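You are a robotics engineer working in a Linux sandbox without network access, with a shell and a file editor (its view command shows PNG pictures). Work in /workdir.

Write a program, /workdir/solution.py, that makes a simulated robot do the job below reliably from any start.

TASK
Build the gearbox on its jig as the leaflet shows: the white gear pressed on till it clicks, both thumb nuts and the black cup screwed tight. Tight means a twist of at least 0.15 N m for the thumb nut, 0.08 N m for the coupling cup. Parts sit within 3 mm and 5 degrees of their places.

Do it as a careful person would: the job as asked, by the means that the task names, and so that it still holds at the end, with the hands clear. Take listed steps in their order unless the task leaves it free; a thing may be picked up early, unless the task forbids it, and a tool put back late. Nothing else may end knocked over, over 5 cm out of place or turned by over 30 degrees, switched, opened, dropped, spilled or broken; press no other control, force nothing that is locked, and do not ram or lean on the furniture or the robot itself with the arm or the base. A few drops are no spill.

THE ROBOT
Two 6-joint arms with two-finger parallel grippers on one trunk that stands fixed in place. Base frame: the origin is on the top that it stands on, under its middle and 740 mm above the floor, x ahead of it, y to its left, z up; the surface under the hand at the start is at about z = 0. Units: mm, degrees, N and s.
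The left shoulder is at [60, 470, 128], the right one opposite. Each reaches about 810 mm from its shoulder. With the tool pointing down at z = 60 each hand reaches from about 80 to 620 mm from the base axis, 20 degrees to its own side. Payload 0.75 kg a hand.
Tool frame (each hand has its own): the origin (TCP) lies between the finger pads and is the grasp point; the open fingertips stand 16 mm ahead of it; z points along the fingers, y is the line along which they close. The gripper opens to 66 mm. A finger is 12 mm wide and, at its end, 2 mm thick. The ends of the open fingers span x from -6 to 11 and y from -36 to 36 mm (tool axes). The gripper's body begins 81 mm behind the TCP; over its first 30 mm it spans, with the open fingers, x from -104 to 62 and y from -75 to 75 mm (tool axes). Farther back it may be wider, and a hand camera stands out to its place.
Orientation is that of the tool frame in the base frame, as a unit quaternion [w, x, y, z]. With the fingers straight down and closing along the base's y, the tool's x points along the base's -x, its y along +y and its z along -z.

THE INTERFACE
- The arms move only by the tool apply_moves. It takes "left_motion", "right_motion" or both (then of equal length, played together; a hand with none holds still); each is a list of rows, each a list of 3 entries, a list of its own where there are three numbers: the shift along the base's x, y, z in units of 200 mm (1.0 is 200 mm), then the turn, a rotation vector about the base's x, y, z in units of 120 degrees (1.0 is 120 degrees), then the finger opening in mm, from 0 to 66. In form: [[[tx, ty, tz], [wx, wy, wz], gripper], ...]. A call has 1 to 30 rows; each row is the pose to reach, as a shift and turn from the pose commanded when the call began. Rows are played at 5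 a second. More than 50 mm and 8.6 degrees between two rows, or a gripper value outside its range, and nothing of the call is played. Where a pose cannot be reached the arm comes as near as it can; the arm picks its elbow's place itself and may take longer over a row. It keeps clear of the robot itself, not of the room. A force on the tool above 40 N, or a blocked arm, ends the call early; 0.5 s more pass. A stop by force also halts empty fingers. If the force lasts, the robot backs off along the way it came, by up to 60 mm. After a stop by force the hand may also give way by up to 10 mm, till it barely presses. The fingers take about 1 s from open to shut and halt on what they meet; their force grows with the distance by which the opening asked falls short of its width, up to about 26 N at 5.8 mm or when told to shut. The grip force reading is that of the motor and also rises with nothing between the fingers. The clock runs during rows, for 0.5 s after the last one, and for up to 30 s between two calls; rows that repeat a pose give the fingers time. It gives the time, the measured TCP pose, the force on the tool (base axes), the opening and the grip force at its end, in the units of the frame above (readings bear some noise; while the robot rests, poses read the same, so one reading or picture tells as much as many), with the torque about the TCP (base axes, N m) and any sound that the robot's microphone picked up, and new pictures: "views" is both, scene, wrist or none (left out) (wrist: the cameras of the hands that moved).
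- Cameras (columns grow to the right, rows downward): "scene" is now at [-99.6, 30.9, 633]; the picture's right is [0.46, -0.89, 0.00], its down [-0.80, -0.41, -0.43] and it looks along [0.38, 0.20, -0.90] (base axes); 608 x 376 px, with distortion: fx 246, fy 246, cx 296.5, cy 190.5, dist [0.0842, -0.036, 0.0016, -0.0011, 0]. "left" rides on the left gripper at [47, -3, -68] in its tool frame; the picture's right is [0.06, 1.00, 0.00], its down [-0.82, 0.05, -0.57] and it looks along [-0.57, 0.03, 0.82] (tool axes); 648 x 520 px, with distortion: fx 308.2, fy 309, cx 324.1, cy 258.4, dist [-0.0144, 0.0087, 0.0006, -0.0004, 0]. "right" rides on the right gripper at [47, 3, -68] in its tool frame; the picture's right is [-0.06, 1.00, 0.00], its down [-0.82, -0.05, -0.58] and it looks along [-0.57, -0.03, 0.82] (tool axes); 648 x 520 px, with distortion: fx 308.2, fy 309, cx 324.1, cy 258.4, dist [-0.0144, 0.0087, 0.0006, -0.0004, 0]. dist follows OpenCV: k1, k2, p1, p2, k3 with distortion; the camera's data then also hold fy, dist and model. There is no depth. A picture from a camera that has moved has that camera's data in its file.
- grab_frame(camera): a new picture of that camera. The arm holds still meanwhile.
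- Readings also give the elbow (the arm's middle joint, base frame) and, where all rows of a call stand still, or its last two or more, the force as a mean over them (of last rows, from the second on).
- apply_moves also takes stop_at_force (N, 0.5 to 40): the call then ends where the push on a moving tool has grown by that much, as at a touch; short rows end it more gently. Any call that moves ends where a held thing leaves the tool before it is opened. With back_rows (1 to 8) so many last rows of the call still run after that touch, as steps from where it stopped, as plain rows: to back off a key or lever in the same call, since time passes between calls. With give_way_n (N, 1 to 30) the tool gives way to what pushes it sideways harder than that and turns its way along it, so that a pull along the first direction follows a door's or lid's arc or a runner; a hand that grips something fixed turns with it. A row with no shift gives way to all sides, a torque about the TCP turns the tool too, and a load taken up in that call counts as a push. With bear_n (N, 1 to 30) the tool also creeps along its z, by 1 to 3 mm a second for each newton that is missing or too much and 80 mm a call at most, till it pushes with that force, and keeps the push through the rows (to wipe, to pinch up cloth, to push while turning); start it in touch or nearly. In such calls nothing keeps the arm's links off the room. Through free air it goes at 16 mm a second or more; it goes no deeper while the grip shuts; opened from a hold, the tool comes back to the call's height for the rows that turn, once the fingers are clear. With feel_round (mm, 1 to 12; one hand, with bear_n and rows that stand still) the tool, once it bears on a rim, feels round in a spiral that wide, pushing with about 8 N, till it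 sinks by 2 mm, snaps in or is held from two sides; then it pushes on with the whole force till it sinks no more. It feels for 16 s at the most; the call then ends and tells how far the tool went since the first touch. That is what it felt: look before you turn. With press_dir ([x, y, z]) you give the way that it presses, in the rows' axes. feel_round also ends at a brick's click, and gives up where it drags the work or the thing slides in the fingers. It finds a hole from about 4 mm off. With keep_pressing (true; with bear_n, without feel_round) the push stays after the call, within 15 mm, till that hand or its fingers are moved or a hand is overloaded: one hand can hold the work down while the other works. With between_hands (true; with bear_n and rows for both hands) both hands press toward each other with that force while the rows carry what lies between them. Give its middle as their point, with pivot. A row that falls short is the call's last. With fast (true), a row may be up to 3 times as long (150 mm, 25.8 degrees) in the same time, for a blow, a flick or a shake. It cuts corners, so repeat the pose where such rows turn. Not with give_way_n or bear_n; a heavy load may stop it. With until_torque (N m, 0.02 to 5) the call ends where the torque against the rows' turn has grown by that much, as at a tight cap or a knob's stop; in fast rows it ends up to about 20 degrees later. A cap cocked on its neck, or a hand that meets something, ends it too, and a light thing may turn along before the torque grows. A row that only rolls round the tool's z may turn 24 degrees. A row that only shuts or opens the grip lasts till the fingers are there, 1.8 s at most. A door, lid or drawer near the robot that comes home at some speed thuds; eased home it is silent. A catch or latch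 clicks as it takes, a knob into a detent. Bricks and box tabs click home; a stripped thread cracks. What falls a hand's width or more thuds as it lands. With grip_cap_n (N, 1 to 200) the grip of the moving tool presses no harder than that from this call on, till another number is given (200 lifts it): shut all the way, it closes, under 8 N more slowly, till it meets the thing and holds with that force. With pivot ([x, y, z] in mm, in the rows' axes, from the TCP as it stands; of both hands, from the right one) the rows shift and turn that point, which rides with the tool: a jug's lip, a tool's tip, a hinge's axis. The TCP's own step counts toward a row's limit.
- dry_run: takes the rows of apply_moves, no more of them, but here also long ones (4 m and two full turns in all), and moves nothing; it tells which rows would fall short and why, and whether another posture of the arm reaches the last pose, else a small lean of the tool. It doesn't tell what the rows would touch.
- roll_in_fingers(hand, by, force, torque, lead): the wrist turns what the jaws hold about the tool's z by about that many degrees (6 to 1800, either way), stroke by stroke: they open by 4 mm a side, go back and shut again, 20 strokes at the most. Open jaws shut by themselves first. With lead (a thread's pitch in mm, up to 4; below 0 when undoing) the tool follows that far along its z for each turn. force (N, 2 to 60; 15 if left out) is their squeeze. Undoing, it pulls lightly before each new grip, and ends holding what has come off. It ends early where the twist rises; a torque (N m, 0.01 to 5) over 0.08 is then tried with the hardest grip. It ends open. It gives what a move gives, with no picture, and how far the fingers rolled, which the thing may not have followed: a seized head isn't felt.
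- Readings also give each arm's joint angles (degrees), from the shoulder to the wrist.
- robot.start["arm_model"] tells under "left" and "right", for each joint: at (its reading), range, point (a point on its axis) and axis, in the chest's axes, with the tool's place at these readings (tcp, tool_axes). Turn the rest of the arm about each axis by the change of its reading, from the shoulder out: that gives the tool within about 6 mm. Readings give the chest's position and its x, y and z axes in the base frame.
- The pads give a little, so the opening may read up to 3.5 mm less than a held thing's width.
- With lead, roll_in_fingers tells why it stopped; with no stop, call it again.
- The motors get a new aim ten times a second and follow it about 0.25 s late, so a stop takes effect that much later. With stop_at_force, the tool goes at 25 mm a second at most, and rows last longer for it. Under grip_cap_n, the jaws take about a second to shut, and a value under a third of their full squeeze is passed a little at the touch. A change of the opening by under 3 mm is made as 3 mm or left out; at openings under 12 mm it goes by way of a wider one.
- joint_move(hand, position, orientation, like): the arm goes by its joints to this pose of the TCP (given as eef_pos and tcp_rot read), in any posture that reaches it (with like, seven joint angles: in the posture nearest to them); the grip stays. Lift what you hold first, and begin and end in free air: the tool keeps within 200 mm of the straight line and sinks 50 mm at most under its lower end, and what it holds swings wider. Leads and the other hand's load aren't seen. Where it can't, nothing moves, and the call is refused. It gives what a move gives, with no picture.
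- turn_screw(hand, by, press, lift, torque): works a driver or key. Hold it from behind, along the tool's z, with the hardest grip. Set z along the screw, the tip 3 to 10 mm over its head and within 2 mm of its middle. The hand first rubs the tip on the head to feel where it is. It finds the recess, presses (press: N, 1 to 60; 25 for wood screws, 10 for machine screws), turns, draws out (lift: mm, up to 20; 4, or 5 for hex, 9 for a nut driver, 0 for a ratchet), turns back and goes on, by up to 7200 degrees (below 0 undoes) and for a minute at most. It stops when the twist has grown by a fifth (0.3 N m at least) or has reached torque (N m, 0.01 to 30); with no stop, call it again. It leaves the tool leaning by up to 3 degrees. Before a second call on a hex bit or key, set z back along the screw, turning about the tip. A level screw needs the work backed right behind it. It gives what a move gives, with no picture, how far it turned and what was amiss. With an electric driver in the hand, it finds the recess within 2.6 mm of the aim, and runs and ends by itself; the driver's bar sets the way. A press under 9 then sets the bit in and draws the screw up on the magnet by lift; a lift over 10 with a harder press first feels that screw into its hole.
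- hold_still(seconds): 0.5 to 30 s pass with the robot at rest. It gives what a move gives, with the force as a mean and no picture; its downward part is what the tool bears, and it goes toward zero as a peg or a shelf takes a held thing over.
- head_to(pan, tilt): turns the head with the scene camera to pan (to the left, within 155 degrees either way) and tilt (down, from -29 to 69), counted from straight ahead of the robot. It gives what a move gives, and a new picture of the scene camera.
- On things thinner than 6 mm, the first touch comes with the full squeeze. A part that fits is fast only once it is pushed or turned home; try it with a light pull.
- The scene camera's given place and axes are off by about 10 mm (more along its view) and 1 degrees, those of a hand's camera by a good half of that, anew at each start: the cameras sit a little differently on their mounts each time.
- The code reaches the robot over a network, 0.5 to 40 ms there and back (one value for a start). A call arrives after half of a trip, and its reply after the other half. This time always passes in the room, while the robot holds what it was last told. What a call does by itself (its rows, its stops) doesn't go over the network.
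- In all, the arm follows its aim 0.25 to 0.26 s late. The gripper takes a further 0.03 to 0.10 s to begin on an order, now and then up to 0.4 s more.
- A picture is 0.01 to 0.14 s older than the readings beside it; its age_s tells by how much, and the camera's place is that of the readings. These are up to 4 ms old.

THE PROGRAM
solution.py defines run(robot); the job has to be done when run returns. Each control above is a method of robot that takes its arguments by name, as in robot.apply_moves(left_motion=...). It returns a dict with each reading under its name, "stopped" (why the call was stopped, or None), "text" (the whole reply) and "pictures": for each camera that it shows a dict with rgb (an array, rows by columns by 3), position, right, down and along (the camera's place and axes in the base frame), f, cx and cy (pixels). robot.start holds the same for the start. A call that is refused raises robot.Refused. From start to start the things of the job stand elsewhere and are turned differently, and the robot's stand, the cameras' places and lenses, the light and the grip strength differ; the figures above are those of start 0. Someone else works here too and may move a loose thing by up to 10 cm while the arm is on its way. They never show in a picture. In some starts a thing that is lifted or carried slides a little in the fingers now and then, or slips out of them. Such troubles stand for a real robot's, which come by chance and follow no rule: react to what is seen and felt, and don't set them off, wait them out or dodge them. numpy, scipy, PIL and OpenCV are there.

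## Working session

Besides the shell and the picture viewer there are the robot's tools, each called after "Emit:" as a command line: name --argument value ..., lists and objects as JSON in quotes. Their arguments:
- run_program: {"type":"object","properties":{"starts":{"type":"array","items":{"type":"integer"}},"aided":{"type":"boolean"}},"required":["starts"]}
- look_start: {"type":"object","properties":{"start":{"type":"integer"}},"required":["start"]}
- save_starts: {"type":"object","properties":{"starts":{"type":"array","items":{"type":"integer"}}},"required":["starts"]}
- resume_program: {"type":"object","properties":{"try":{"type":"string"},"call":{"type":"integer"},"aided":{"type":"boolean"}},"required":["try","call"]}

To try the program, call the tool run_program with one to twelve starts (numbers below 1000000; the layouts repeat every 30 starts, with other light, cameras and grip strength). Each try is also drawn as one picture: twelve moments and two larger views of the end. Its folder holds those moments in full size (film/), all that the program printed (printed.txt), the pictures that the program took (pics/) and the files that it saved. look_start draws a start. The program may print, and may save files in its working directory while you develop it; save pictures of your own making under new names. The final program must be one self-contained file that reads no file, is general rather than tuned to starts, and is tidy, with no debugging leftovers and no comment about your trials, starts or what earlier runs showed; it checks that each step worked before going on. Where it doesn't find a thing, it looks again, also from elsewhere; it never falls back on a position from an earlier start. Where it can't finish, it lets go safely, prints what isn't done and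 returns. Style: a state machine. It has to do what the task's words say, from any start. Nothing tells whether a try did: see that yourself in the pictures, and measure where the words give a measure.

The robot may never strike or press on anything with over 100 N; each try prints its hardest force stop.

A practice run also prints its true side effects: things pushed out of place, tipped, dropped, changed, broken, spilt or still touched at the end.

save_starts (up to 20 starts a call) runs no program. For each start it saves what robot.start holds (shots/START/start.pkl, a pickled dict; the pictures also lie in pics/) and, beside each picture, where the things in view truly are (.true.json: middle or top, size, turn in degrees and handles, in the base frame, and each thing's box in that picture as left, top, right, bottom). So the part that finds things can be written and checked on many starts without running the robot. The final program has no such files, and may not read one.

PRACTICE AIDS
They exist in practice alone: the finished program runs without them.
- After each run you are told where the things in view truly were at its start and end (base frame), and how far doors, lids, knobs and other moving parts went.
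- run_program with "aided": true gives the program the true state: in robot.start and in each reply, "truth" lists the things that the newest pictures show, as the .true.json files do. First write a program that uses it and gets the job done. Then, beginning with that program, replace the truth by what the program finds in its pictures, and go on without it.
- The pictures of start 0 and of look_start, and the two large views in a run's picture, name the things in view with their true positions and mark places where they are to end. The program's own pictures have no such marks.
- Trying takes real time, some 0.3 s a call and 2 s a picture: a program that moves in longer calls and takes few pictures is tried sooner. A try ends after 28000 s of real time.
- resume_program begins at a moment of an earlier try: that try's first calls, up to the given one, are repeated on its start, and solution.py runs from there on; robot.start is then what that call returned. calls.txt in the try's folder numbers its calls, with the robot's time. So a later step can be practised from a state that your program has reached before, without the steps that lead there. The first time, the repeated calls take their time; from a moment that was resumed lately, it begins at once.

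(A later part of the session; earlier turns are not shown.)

```bash
cd /workdir && ls && wc -l src/* && cat src/60_job.py
```

```text
dev
old
pics
runs
shots
solution.py
src
start0
v
  144 src/10_geometry.py
  275 src/20_vision.py
   85 src/30_jig.py
  188 src/35_parts.py
  147 src/37_find.py
  296 src/40_arm.py
   86 src/50_plan.py
  602 src/60_job.py
 1823 total
# ---------------------------------------------------------------- the job

class Step:
    """A part and its seat on the jig.

    Each gate is a height over the seat at which the part meets a hole or a pin, with the height
    under which it has surely gone through. A threaded part has a pitch and a torque.
    """

    def __init__(self, name, kind, y, z, gates, pitch=0.0, torque=0.0):
        self.name, self.kind, self.seat = name, kind, pose((0, y, z))
        self.gates, self.pitch, self.torque = gates, pitch, torque


STEPS = [
    Step("lower output bearing", BEARING, OUTPUT_Y, 16, [(4, 2.7)]),
    Step("lower input bearing", BEARING, INPUT_Y, 16, [(4, 2.7)]),
    Step("output shaft", OUTPUT_SHAFT, OUTPUT_Y, 13, [(11, 2.4)]),
    Step("input shaft", INPUT_SHAFT, INPUT_Y, 13, [(12.5, 2.4)]),
    Step("bridge", BRIDGE, np.mean(POSTS_Y), 46, [(43, 39), (22.3, 13)]),
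    Step("first thumb nut", NUT, POSTS_Y[0], 54, [(14.3, 10)], pitch=1.0, torque=0.15),
    Step("second thumb nut", NUT, POSTS_Y[1], 54, [(14.3, 10)], pitch=1.0, torque=0.15),
    Step("upper output bearing", BEARING, OUTPUT_Y, 54, [(16, 11), (4, 2.7)]),
    Step("upper input bearing", BEARING, INPUT_Y, 54, [(35, 31), (19, 14), (4, 2.7)]),
    Step("spacer", SPACER, INPUT_Y, 62, [(27, 23), (11, 5)]),
    Step("white gear", GEAR, INPUT_Y, 70, [(19, 7)]),
    Step("black cup", CUP, INPUT_Y, 79, [(10, 7.5)], pitch=1.25, torque=0.08),
]
BENCH = ((0, 620), (-320, 700))
PARKED = {"left": pose((300, 540, 260), pointing_down(-30)),
          "right": pose((330, -470, 260), pointing_down(30))}
# Views of the bench: place, yaw and pitch of the tool.
BENCH_VIEWS = {
    "left": [((380, 470, 280), 70, 0), ((430, 530, 280), 0, -10), ((400, 330, 280), 0, -10),
             ((400, 140, 250), -35, 0), ((330, 190, 300), -90, 0), ((210, 150, 280), -130, 0),
             ((240, 370, 280), -170, 0), ((350, 610, 300), -90, -5), ((330, 400, 310), -90, 0)],
    "right": [((420, -310, 290), 45, 0), ((330, -330, 280), 90, 0), ((190, -240, 280), 130, 0),
              ((290, -110, 280), 90, 10), ((400, -180, 250), 45, 0), ((300, -130, 280), -50, -5)]}
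# Views of the jig: the tool's yaw, the bearing and size of its lean, and the least distance.
JIG_VIEWS = {
    "left": [(-170, 0, 0, 215), (-130, -100, 16, 225), (-90, -40, -13, 240), (-90, -90, 8, 200),
             (-40, -85, -14, 215), (0, -30, 16, 210), (40, 40, -5, 220)],
    "right": [(70, 70, 28, 400), (130, 95, 42, 320), (10, 45, 42, 320), (-40, 80, 45, 260),
              (-70, 85, 42, 240)]}


class Job:
    """The state machine. Each state is a method that returns the next, or None at the end."""

    def __init__(self, robot):
        self.robot = robot
        self.left, self.right = Arm(robot, "left"), Arm(robot, "right")
        self.arm = self.right
        self.jig, self.leaflets, self.surveyed = None, [], False
        self.steps, self.loose, self.fitted, self.stands = list(STEPS), [], [], []
        self.part, self.held, self.fastened = None, None, False
        self.visits, self.tried = Counter(), []

    def run(self):
        state = self.survey
        while state and self.visits[state] < 12:
            self.visits[state] += 1
            note(self, state)  #DBG
            try:
                state = state()
            except (Setback, self.robot.Refused) as setback:
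                print(f"{self.step.name}: {setback}")
                say("SETBACK", setback)  #DBG
                state = self.recover
        self.finish()

    # ---- what is known

    @property
    def step(self):
        return self.steps[0]

    @property
    def seat(self):
        return self.jig @ self.step.seat

    def things(self):
        """Everything on the bench but the part that is being worked on."""
        return [(self.jig, JIG_SOLIDS), *self.stands,
                *(part.body for part in self.fitted + self.loose if part is not self.part)]

    def obstacles(self, spot):
        """What a hand at this spot has to keep clear of."""
        near = [body for body in self.things() if norm(body[0][:2, 3] - spot[:2]) < 260]
        return [*near, *ROBOT_BODIES, *self.leaflets]

    def at_hand(self, kind):
        return [part for part in self.loose if part.kind is kind]

    def take_stock(self, views, area):
        """Replaces what is known of the loose parts in an area by what these views show."""
        hiding = [(self.jig, JIG_SOLIDS), *(part.body for part in self.fitted)]
        self.loose = [part for part in self.loose if not inside(area, part.spot)
                      or len(nearest_views(part.spot, views, hiding)) < 4]
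        for kind, needed in Counter(step.kind for step in self.steps).items():
            missing = needed - len(self.at_hand(kind))
            if missing:
                self.loose += find_parts(kind, missing, views, area, hiding, self.loose + self.fitted,
                                         thorough=self.surveyed and kind is self.step.kind)
        self.stands = self.stands or [(pose((*part.spot[:2], 0), self.jig[:3, :3]), STAND_SOLIDS)
                                      for part in self.at_hand(INPUT_SHAFT)]
        for part in self.loose: say(" have", *versus(self, part))  #DBG

    def look_at_jig(self):
        """A view whose pose is corrected by where it shows the jig."""
        view, part = self.arm.look(), self.part
        bodies = [other.body for other in self.fitted]
        bodies.append(part.body if self.held is None else (view.tool @ self.held, part.kind.solids))
        spread, reaches = np.array([0.7, 0.7, 0.4, 0.15, 0.15, 0.2]), (3, 2, 1.5)
        if self.arm is self.right:
            spread, reaches = 4 * spread, (6, 4, *reaches)
        fit = Fit([view], jig_outline, nudged(self.jig), spread, reaches, None, JIG_SOLIDS, bodies)
        if fit.support > 0.45:
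            view.correction = self.jig @ inverse(fit.pose)
        say(" jig", fit.x, fit.support, fit.share)  #DBG
        return view

    def check_hold(self, view):
        """Makes sure that the part is between the fingers and sees how it lies there."""
        kind = self.part.kind
        if not kind.fills(self.arm.gap):
            raise Setback(f"the fingers stand at {self.arm.gap} mm")
        fit = fit_held(view, kind, self.held)
        say(" held", self.arm.gap, gap_between(self.held, inverse(view.tool) @ fit.pose)[:5].round(1), fit.support, *versus(self, Part(kind, fit.pose))); keep(fit)  #DBG
        if fit.support > LIKELY:
            self.held = inverse(view.tool) @ fit.pose

    # ---- moving about

    def use(self, arm):
        """Lets this arm have the bench."""
        if arm is not self.arm:
            self.travel(PARKED[self.arm.side])
            self.arm = arm

    def travel(self, goal, opening=None):
        """Goes to the goal over everything on the way, and no higher with a part in hand."""
        arm = self.arm
        points, bodies = hand_points(arm.opening), [] if self.jig is None else self.things()
        if self.held is not None:
            points = np.vstack([hand_points(arm.gap), apply(self.held, self.part.kind.corners)])
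        elif self.part:
            bodies.append(self.part.body)

        def clear(tool, sink=0):
            outside = apply(tool, points)
            lift = (skyline(outside, bodies, 25) + 18 - outside[:, 2]).max()
            return shifted(tool, max(lift, -sink) * UP)

        def in_front(tool):
            return before_leaflets(tool, points, self.leaflets)

        start, end = clear(arm.tool), clear(goal)
        middle = [in_front(clear(tool, 0 if self.held is None else 60))
                  for tool in arm.way(in_front(start), in_front(end), 25)]
        way = [*arm.way(start, in_front(start), 25), *middle, *arm.way(in_front(end), end, 25)]
        arm.move(start, *map(clear, way), goal, opening=opening)

    def look_from(self, tool):
        self.travel(tool, OPEN)
        return self.arm.look()

    def look_over_bench(self, arm, turned):
        self.use(arm)
        tools = [pose(place, pitched(yaw + turned, pitch))
                 for place, yaw, pitch in BENCH_VIEWS[arm.side]]
        return [self.look_from(tool) for tool in tools if arm.reaches(tool)]

    def look_round(self, spot, turned):
        """Views of a spot from four sides, by the nearer arm."""
        arm = min((self.left, self.right),
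                  key=lambda arm: norm(spot - SHOULDERS[arm.side]) - 100 * (arm is self.arm))
        self.use(arm)
        bearing, obstacles, views = heading(spot - SHOULDERS[arm.side]), self.obstacles(spot), []
        for yaw in bearing + turned + np.array([-135, -45, 45, 135]):
            for lean in (0, 15, -15, 30, -30):
                tool = viewpoint(arm, spot, pointing_down(yaw, lean_toward(bearing, lean)), 270)
                if awkwardness(arm, tool, OPEN, obstacles) < 5:
                    views.append(self.look_from(tool))
                    break
        return views

    def calibrate(self, views):
        """Finds the errors of the arm in use from more views of the jig; gives the jig's pose."""
        arm, first = self.arm, find_jig(views)
        if first is None:
            raise Setback("the jig isn't in view")
        calibration = Calibration(arm, flat_pose(*first.pose[:2, 3], heading(first.pose[:3, 0])))
        calibration.add_fingers(views)
        calibration.add_sight(first)
        for yaw, bearing, lean, least in JIG_VIEWS[arm.side]:
            axes = pointing_down(yaw, lean_toward(bearing, lean))
            for distance in range(least, 500, 20):
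                tool = viewpoint(arm, apply(calibration.jig, BASE_TOP * UP), axes, distance)
                if arm.reaches(tool):
                    views.append(self.look_from(tool))
                    calibration.add_jig(views[-1])
                    break
        calibration.add_fingers(views)
        say(" cal", len(calibration.sights), calibration.fingers is not None, np.median(abs(calibration.misses(calibration.x))), calibration.x)  #DBG
        if len(calibration.sights) < 4:
            raise Setback("the jig isn't seen clearly")
        return calibration.jig

    # ---- taking and leaving

    def poised(self, grasp, margin):
        """The grasp drawn back until the fingertips are that far from the part."""
        nearest = apply(inverse(grasp) @ self.part.pose, self.part.kind.corners)[:, 2].min()
        return grasp @ pose((nearest - TIP - margin) * UP)

    def grasps(self, part):
        """Costs and (part, arm, tool axes, opening) of the ways to take a part."""
        self.part, kind = part, part.kind
        obstacles = [*self.obstacles(part.spot), part.body]
        for axes in grasp_axes(part):
            tool = grasp_pose(part, axes)
            held = inverse(tool) @ part.pose
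            slant, end_on = slant_of(held), kind is INPUT_SHAFT and held[0, 2] > 0.1
            if distances(apply(self.poised(tool, 25), hand_points(OPEN)), self.leaflets).min() < 3:
                continue
            for arm in (self.left, self.right):
                detour = 15 * (arm is self.right or slant > kind.slant)
                detour += 0.15 * slant + max(0.0, slant - STEEPEST) + 16 * end_on
                detour += sum(3 + 6 * (norm(axes - other) < 0.6)
                              for user, other in self.tried[:-1] if user is arm)
                for opening in (kind.width + 16, kind.width + 8):
                    cost = awkwardness(arm, tool, opening, obstacles) + detour
                    yield cost, (part, arm, axes, opening)

    def look_closely(self):
        """Tells whether the part is where it was; sees just where and which way round it lies."""
        view, part, kind = self.arm.look(), self.part, self.part.kind
        guesses = [part.pose]
        if kind is BRIDGE:
            guesses.append(part.pose @ flat_pose(0, 0, 180))
        elif 180 in kind.rests:
            guesses.append(kind.overturned(part.pose))
        lean = (0.5, 0.5, 6 if kind is BRIDGE or not upright(part.pose) else 0.1)
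        fits = [fit_part([view], kind, guess, (8, 8, 4), lean, bodies=self.things())
                for guess in guesses]
        fit = max(fits, key=lambda fit: fit.evidence * (1.1 if fit is fits[0] else 1))
        say(" close", [(f.x[:6].round(1), round(f.support, 2), round(f.evidence)) for f in fits], *versus(self, Part(part.kind, fit.pose))); keep(fit)  #DBG
        if fit.support > LIKELY:
            part.pose = fit.pose
        return fit.support > LIKELY

    def grasp(self, axes, opening):
        """Closes the fingers on the part, coming from just above it."""
        arm, part = self.arm, self.part
        grasp = grasp_pose(part, axes)
        above = self.poised(grasp, 5)
        arm.move(above, opening=opening, rest=2)
        arm.settle(above, 2.0, tries=3)
        if norm(above[:3, 3] - grasp[:3, 3]) > 12:
            arm.move(grasp @ pose(-3 * UP), step=8)
        arm.settle(grasp, 0.9)
        if norm(gap_between(grasp, arm.tool)[:3]) > 3.5:
            raise Setback("the fingers don't get down beside the part")
        say(" grasp", gap_between(grasp, arm.tool)[:3])  #DBG
        arm.grip(0)
        self.held = squared(inverse(arm.tool) @ part.pose)
        self.loose.remove(part)

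    def let_go(self):
        arm = self.arm
        self.part.pose, self.held = arm.tool @ self.held, None
        arm.grip(self.part.kind.width + 8)
        arm.move(self.poised(arm.tool, 8), step=8)

    def seating(self):
        """Costs and yaws of the ways for the left hand to fit the part as it is held."""
        kind, obstacles = self.step.kind, self.obstacles(self.seat[:3, 3])
        for yaw in range(-180, 180, 30):
            tool = carrying(kind, self.held, shifted(self.seat, 5 * UP), yaw)
            yield awkwardness(self.left, tool, kind.width + 8, obstacles) - tool[1, 0], yaw

    def carry_on(self):
        """The state for the part in hand: to its seat if it fits as it is held."""
        fits = (self.arm is self.left and slant_of(self.held) < self.step.kind.slant + 5
                and self.visits[self.fit] < 5 * (1 + self.visits[self.set_down])
                and min(self.seating())[0] < np.inf)
        return self.fit if fits else self.set_down

    def hold_gear(self):
        """Keeps the input shaft from turning, with the right hand on the white gear."""
        arm, gear = self.right, apply(self.seat, -4.5 * UP)
        stretch = (gear - apply(arm.base, SHOULDERS["right"]))[:2]

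        def toward(short, pitch=70):
            """The hand comes from the side as far as its reach allows, to keep the wrist bent."""
            bearing = heading(stretch) + np.interp(norm(stretch) - short, (720, 800), (20, 4))
            axes = pointing_down(bearing + 180, lean_toward(bearing, pitch))
            return pose(gear - short * direction(bearing) - axes @ (4, 0, TIP), axes)

        self.travel(shifted(self.left.tool, (0, 60, 40)))
        self.arm = arm
        try:
            self.travel(shifted(toward(80, 60), 90 * UP), OPEN)
            arm.move(shifted(toward(40), 25 * UP), step=10)
            gear = apply(inverse(self.look_at_jig().correction), gear)
            arm.settle(shifted(toward(25), 3 * UP), 2, tries=3)
            short = next((mm for mm in range(16) if arm.joints_for(toward(mm))[1] < 69.5), 16)
            aim = goal = toward(short)
            for _ in range(5):
                arm.move(aim, step=4, rest=2)
                high = (arm.tool - goal)[2, 3]
                say(" reach", gap_between(goal, arm.tool)[:3])  #DBG
                if abs(high - 0.5) < 2.5:
                    break
                aim = shifted(aim, -0.5 * high * UP)
            arm.grip(0, 15)
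            say(" hold", short, gap_between(goal, arm.tool)[:3], arm.joints, arm.gap)  #DBG
        finally:
            self.arm = self.left
        if not GEAR.width - 2.5 - short < arm.gap < GEAR.width + 2.5:
            raise Setback("the right hand has missed the gear")

    def free_gear(self):
        arm = self.right
        if self.arm is self.left and norm(arm.tool[:3, 3] - self.jig[:3, 3]) < 250:
            arm.grip(OPEN)
            back = arm.tool @ pose(-35 * UP)
            arm.move(shifted(back, 10 * UP), step=10)
            arm.move(shifted(back @ pose(-40 * UP), 70 * UP), PARKED["right"])

    # ---- the states

    def survey(self):
        """Measures both arms against the jig and finds the parts."""
        self.right.base = np.eye(4)
        seen = []
        for arm in (self.left, self.right):
            views = self.look_over_bench(arm, 10 * (self.visits[self.survey] - 1))
            jig = self.calibrate(views)
            if arm is self.left:
                self.jig, self.leaflets = jig, find_leaflets(views, jig)
            arm.base = self.jig @ inverse(jig)
            seen += views
        self.use(self.left)
        self.take_stock(seen, BENCH)
        self.surveyed = True
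        return self.pick

    def search(self):
        """Looks round the spot where the part was last, and then over the whole bench."""
        turned = (0, 20, -20)[(self.visits[self.search] - 1) % 3]
        if self.part:
            self.loose = [part for part in self.loose if part is not self.part]
            spot = self.part.spot * (1, 1, 0)
            views = self.look_round(spot, turned)
            self.part = None
            if views:
                self.take_stock(views, [(value - 160, value + 160) for value in spot[:2]])
        if not self.at_hand(self.step.kind):
            self.visits["bench"] += 1
            if self.visits["bench"] > 3:
                print(f"{self.step.name}: not found")
                return None
            views = self.look_over_bench(self.right, turned) + self.look_over_bench(self.left, turned)
            self.take_stock(views + self.look_round(self.jig[:3, 3], turned), BENCH)
        return self.pick

    def pick(self):
        """Takes a part for this step after a close look; one that lies on something goes first."""
        parts = self.at_hand(self.step.kind)
        if not parts:
            return self.search
        highest = max(part.spot[2] for part in parts)
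        options = [(cost + 60 * max(0.0, SURE - part.support), grasp) for part in parts
                   if part.spot[2] > highest - 3 for cost, grasp in self.grasps(part)]
        self.part, arm, axes, opening = cheapest(options, "no hand gets at the part")
        self.tried.append((arm, axes))
        self.use(arm)
        say(" plan", arm.side, arm.stance(grasp_pose(self.part, axes)).round(), opening, *versus(self, self.part))  #DBG
        self.travel(self.poised(grasp_pose(self.part, axes), 25), OPEN)
        axis = self.part.pose[:3, 2]
        if not self.look_closely():
            print(f"{self.step.name}: the part isn't where it was")
            return self.search
        if axis @ self.part.pose[:3, 2] < 0:
            return self.pick
        self.grasp(min(grasp_axes(self.part), key=lambda other: norm(other - axes)), opening)
        arm.move(shifted(arm.tool, 20 * UP), step=8)
        self.check_hold(arm.look())
        return self.carry_on()

    def set_down(self):
        """Lays the held part on a free spot, as upright as it can, for the left hand to take."""
        arm, kind, held = self.arm, self.part.kind, self.held
        spots = grid(np.arange(170, 400, 15), np.arange(-60, 500, 15), [6])
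        room = distances(spots, self.things() + ROBOT_BODIES).clip(None, kind.radius + 45)
        strain = sum(abs(norm(spots - SHOULDERS[side], axis=1) - 400).clip(120)
                     for side in (arm.side, "left"))
        merit = room - 0.5 * strain - 0.05 * norm(spots - arm.tool[:3, 3], axis=1)
        pitch = min(range(-STEEPEST, STEEPEST + 1),
                    key=lambda pitch: tilt_of(pitched(0, pitch) @ held[:3, :3]))
        edges = np.linspace(kind.corners, np.roll(kind.corners, 2, 0), 9).reshape(-1, 3)
        outside = np.vstack([apply(held, kind.corners), hand_points(kind.width)])
        options = []
        for rank, spot in enumerate(spots[np.argsort(-merit)[:12]]):
            obstacles = self.obstacles(spot)
            for yaw in range(0, 360, 15):
                tool = pose(spot, pitched(yaw, pitch))
                tool = shifted(tool, (0.7 - apply(tool, outside)[:, 2].min()) * UP)
                crowding = max(0.0, 25 - distances(apply(tool @ held, edges), obstacles).min())
                cost = awkwardness(arm, tool, kind.width + 16, obstacles)
                options.append((cost + 0.5 * crowding + 0.2 * rank, tool))
        tool = cheapest(options, "there is no room to lay the part down")
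        say(" down", arm.stance(tool), tool[:3, 3], tilt_of(tool @ held))  #DBG
        self.travel(shifted(tool, 8 * UP))
        arm.settle(shifted(tool, 4 * UP), 1.5, tries=3)
        arm.dip(apply(arm.tool, TIP * UP)[2] - apply(tool, TIP * UP)[2])
        self.let_go()
        if not upright(self.part.pose):
            return self.search
        self.part.pose = kind.resting(self.part.spot, heading(self.part.pose[:3, 0]))
        self.loose.append(self.part)
        return self.pick

    def fit(self):
        """Carries the part over its seat, feels it through each gate and lets go."""
        arm, step, seat = self.left, self.step, self.seat
        yaw = cheapest(self.seating(), "the hand doesn't get at the seat")
        widening = 0.4 * min(self.visits[self.fit] - 1, 3)

        def over(height):
            return carrying(step.kind, self.held, shifted(seat, height * UP), yaw)

        def height():
            return (arm.tool @ self.held - seat)[2, 3]

        def feel(reach, rows):
            arm.scribble(seat[:3, 3], self.held[:3, 3], reach, rows)
            say(" scr ", gap_between(seat, arm.tool @ self.held)[:3], arm.force)  #DBG
            if step.kind in (INPUT_SHAFT, OUTPUT_SHAFT):
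                self.check_hold(arm.look())
                if tilt_of(arm.tool @ self.held) > 7:
                    raise Setback("the shaft has swung in the fingers")

        self.travel(over(step.gates[0][0] + 10))
        arm.settle(over(step.gates[0][0] + 7), 2.0, tries=3)
        view = self.look_at_jig()
        self.check_hold(view)
        if tilt_of(view.tool @ self.held) > 8:
            return self.carry_on()
        seat = inverse(view.correction) @ seat
        for entry, through in step.gates:
            if height() > entry + 2:
                twist = 0.3 if step.kind is BRIDGE else 2
                arm.settle(over(entry + 2.5), 0.7, self.held[:3, 3], twist, tries=7)
                say(" over", entry, gap_between(seat, arm.tool @ self.held)[:3])  #DBG
                arm.dip(3.5)
                say(" dip ", gap_between(seat, arm.tool @ self.held)[:3], arm.force)  #DBG
            for reach in (1.0, 1.6, 2.2, 2.8):
                if height() > max(through, entry - 3):
                    feel(reach + widening, 20)
            for reach in (0, 0, 0.8, 1.4):
                if through < height() < entry - 3:
                    feel(reach, 12)
            if height() > max(through + 1, entry - 6, 5.5):
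                raise Setback("the part doesn't go down")
        self.let_go()
        return self.check

    def check(self):
        """Sees from two sides whether the part sits in its place."""
        arm, step, seat, kind = self.left, self.step, self.seat, self.step.kind
        axes = pointing_down(arm.stance(arm.tool)[3])
        arm.move(pose(seat[:3, 3] + (kind.height + 60) * UP, axes), opening=OPEN)
        from_above = self.look_at_jig()
        for yaw, pitch in ((-20, 20), (-140, 10)):
            self.travel(viewpoint(arm, seat[:3, 3], pitched(yaw, pitch), 175))
            views = [from_above, self.look_at_jig()]
            fit = best_of(fit_part(views, kind, shifted(seat, lift * UP), (2, 2, 3), (5, 5, 0.5),
                                   bodies=self.things())
                          for lift in np.arange(0, step.gates[0][0] + 2, 2.5))
            say(" check", (fit.pose - seat)[:3, 3], tilt_of(fit.pose), fit.support, *versus(self, Part(kind, fit.pose))); keep(fit)  #DBG
            if fit.support > (0.45 if kind.radius > 20 else 0.57):
                break
        else:
            print(f"{step.name}: the part isn't at its seat")
            return self.search
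        self.part.pose = fit.pose
        offset, tilt = (fit.pose - seat)[:3, 3], tilt_of(fit.pose)
        aside, high = norm(offset[:2]), offset[2]
        in_line = aside < 2 and tilt < 9 and -1.8 < high < step.gates[-1][1] + 2
        home = in_line and high < 1.4 and (tilt < 3 or kind not in (BEARING, BRIDGE))
        if home and (self.fastened or not (step.pitch or kind is GEAR)):
            return self.advance
        if in_line and step.pitch:
            return self.screw
        if in_line and kind in (GEAR, BEARING) and (self.fastened or self.visits["presses"] < 2):
            return self.press
        print(f"{step.name}: {high:.1f} mm high, {aside:.1f} mm aside, {tilt:.0f} degrees askew")
        self.visits["presses"] = 0
        self.loose.append(self.part)
        return self.pick

    def advance(self):
        """Counts the step as done."""
        self.fitted.append(Part(self.step.kind, self.seat))
        self.steps.pop(0)
        self.part, self.fastened, self.left.heard = None, False, ""
        self.visits, self.tried = Counter(), []
        return self.pick if self.steps else None

    def press(self):
        """Pushes the part home with the fingertips: a bearing lightly, the gear till it clicks."""
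        arm, kind, tips = self.left, self.step.kind, (4, 0, TIP)

        def over(height):
            axes = pointing_down(-90)
            return pose(apply(self.seat, (kind.height + height) * UP) - axes @ tips, axes)

        self.visits["presses"] += 1
        self.travel(over(14), 20)
        arm.settle(over(6), 0.8, tips, 3)
        for force in (8, 14, 20, 24, 28, 32) if kind is GEAR else (5, 10):
            if "snap" not in arm.heard:
                arm.bear(over(1.5), force, tips)
                say(" press", force, gap_between(over(0), arm.tool), arm.force, arm.heard)  #DBG
        arm.bear(over(3), 0, tips, rows=3)
        arm.move(over(25), step=10)
        self.fastened = "snap" in arm.heard
        return self.check

    def screw(self):
        """Turns the part down its thread, stroke by stroke, till it withstands the torque."""
        arm, step, kind = self.left, self.step, self.step.kind
        height = self.part.pose[2, 3] - self.seat[2, 3]
        axes = pointing_down(heading(self.seat[:3, 3] - SHOULDERS["left"]) - STROKE[0])

        def wound_back(height):
            tips = apply(self.seat, (max(height, 0) + kind.tips_at) * UP)
            return pose(tips - axes @ (PAD_X, 0, TIP), axes)

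        if kind is CUP:
            self.hold_gear()
        self.travel(wound_back(height + kind.height), kind.width + 12)
        arm.settle(wound_back(height + kind.height), 2, twist=5, tries=3)
        self.fastened, stalls = False, 0
        for _ in range(20):
            arm.settle(wound_back(height), 1.4, twist=5, tries=6)
            arm.grip(0)
            if not kind.fills(arm.gap):
                raise Setback("the fingers have missed the part")
            free_run = min(360 * (height - 1) / step.pitch, STROKE[1] - STROKE[0])
            if free_run > 20 and not stalls:
                arm.twist(free_run, step.pitch, fast=True, until_torque=0.15)
            # The margin covers the wrist's friction; it shrinks where the pads keep slipping.
            firm = arm.tighten(step.pitch, step.torque + max(0.16 - 0.015 * stalls, 0.075))
            turned = arm.joints[5] - STROKE[0]
            height -= step.pitch * turned / 360
            self.fastened = firm and stalls > 0 and turned < 40
            stalls = stalls + 1 if turned < 40 else int(firm)
            say(" stroke", turned, height, arm.gap, apply(inverse(self.seat) @ arm.tool, (PAD_X, 0, TIP)), firm, arm.heard, arm.reply["right_finger_gap"], "|", torques())  #DBG
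            arm.grip(kind.width + 7)
            if self.fastened:
                break
            arm.twist(-turned, fast=True)
        arm.move(shifted(arm.tool, 45 * UP), step=8)
        self.free_gear()
        return self.check

    def recover(self):
        """Backs off after a setback and goes on from what is still in hand."""
        arm = self.arm
        if self.held is not None and not self.part.kind.fills(arm.gap):
            self.part.pose, self.held = self.part.kind.resting(arm.tool[:3, 3]), None
        if self.held is None:
            arm.grip(min(max(arm.opening, arm.gap + 8), OPEN))
        arm.move(shifted(arm.tool, 30 * UP), step=8)
        if not self.surveyed:
            return self.survey
        if self.held is not None:
            return self.carry_on()
        self.free_gear()
        at_seat = (arm is self.left and self.part and self.part not in self.loose
                   and norm((self.part.pose - self.seat)[:2, 3]) < 15)
        return self.check if at_seat else self.search

    def finish(self):
        """Lays down what is still held, takes the hands clear and tells what is left."""
        endings = [self.set_down] * (self.held is not None) + [self.free_gear] * self.surveyed
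        for ending in [*endings, lambda: self.travel(PARKED[self.arm.side])]:
            try:
                ending()
            except (Setback, self.robot.Refused) as setback:
                print(setback)
        left = ", ".join(step.name for step in self.steps)
        print(f"Not done: {left}" if left else "The gearbox is built.")


def run(robot):
    return debug(robot)  #DBG
    Job(robot).run()
```

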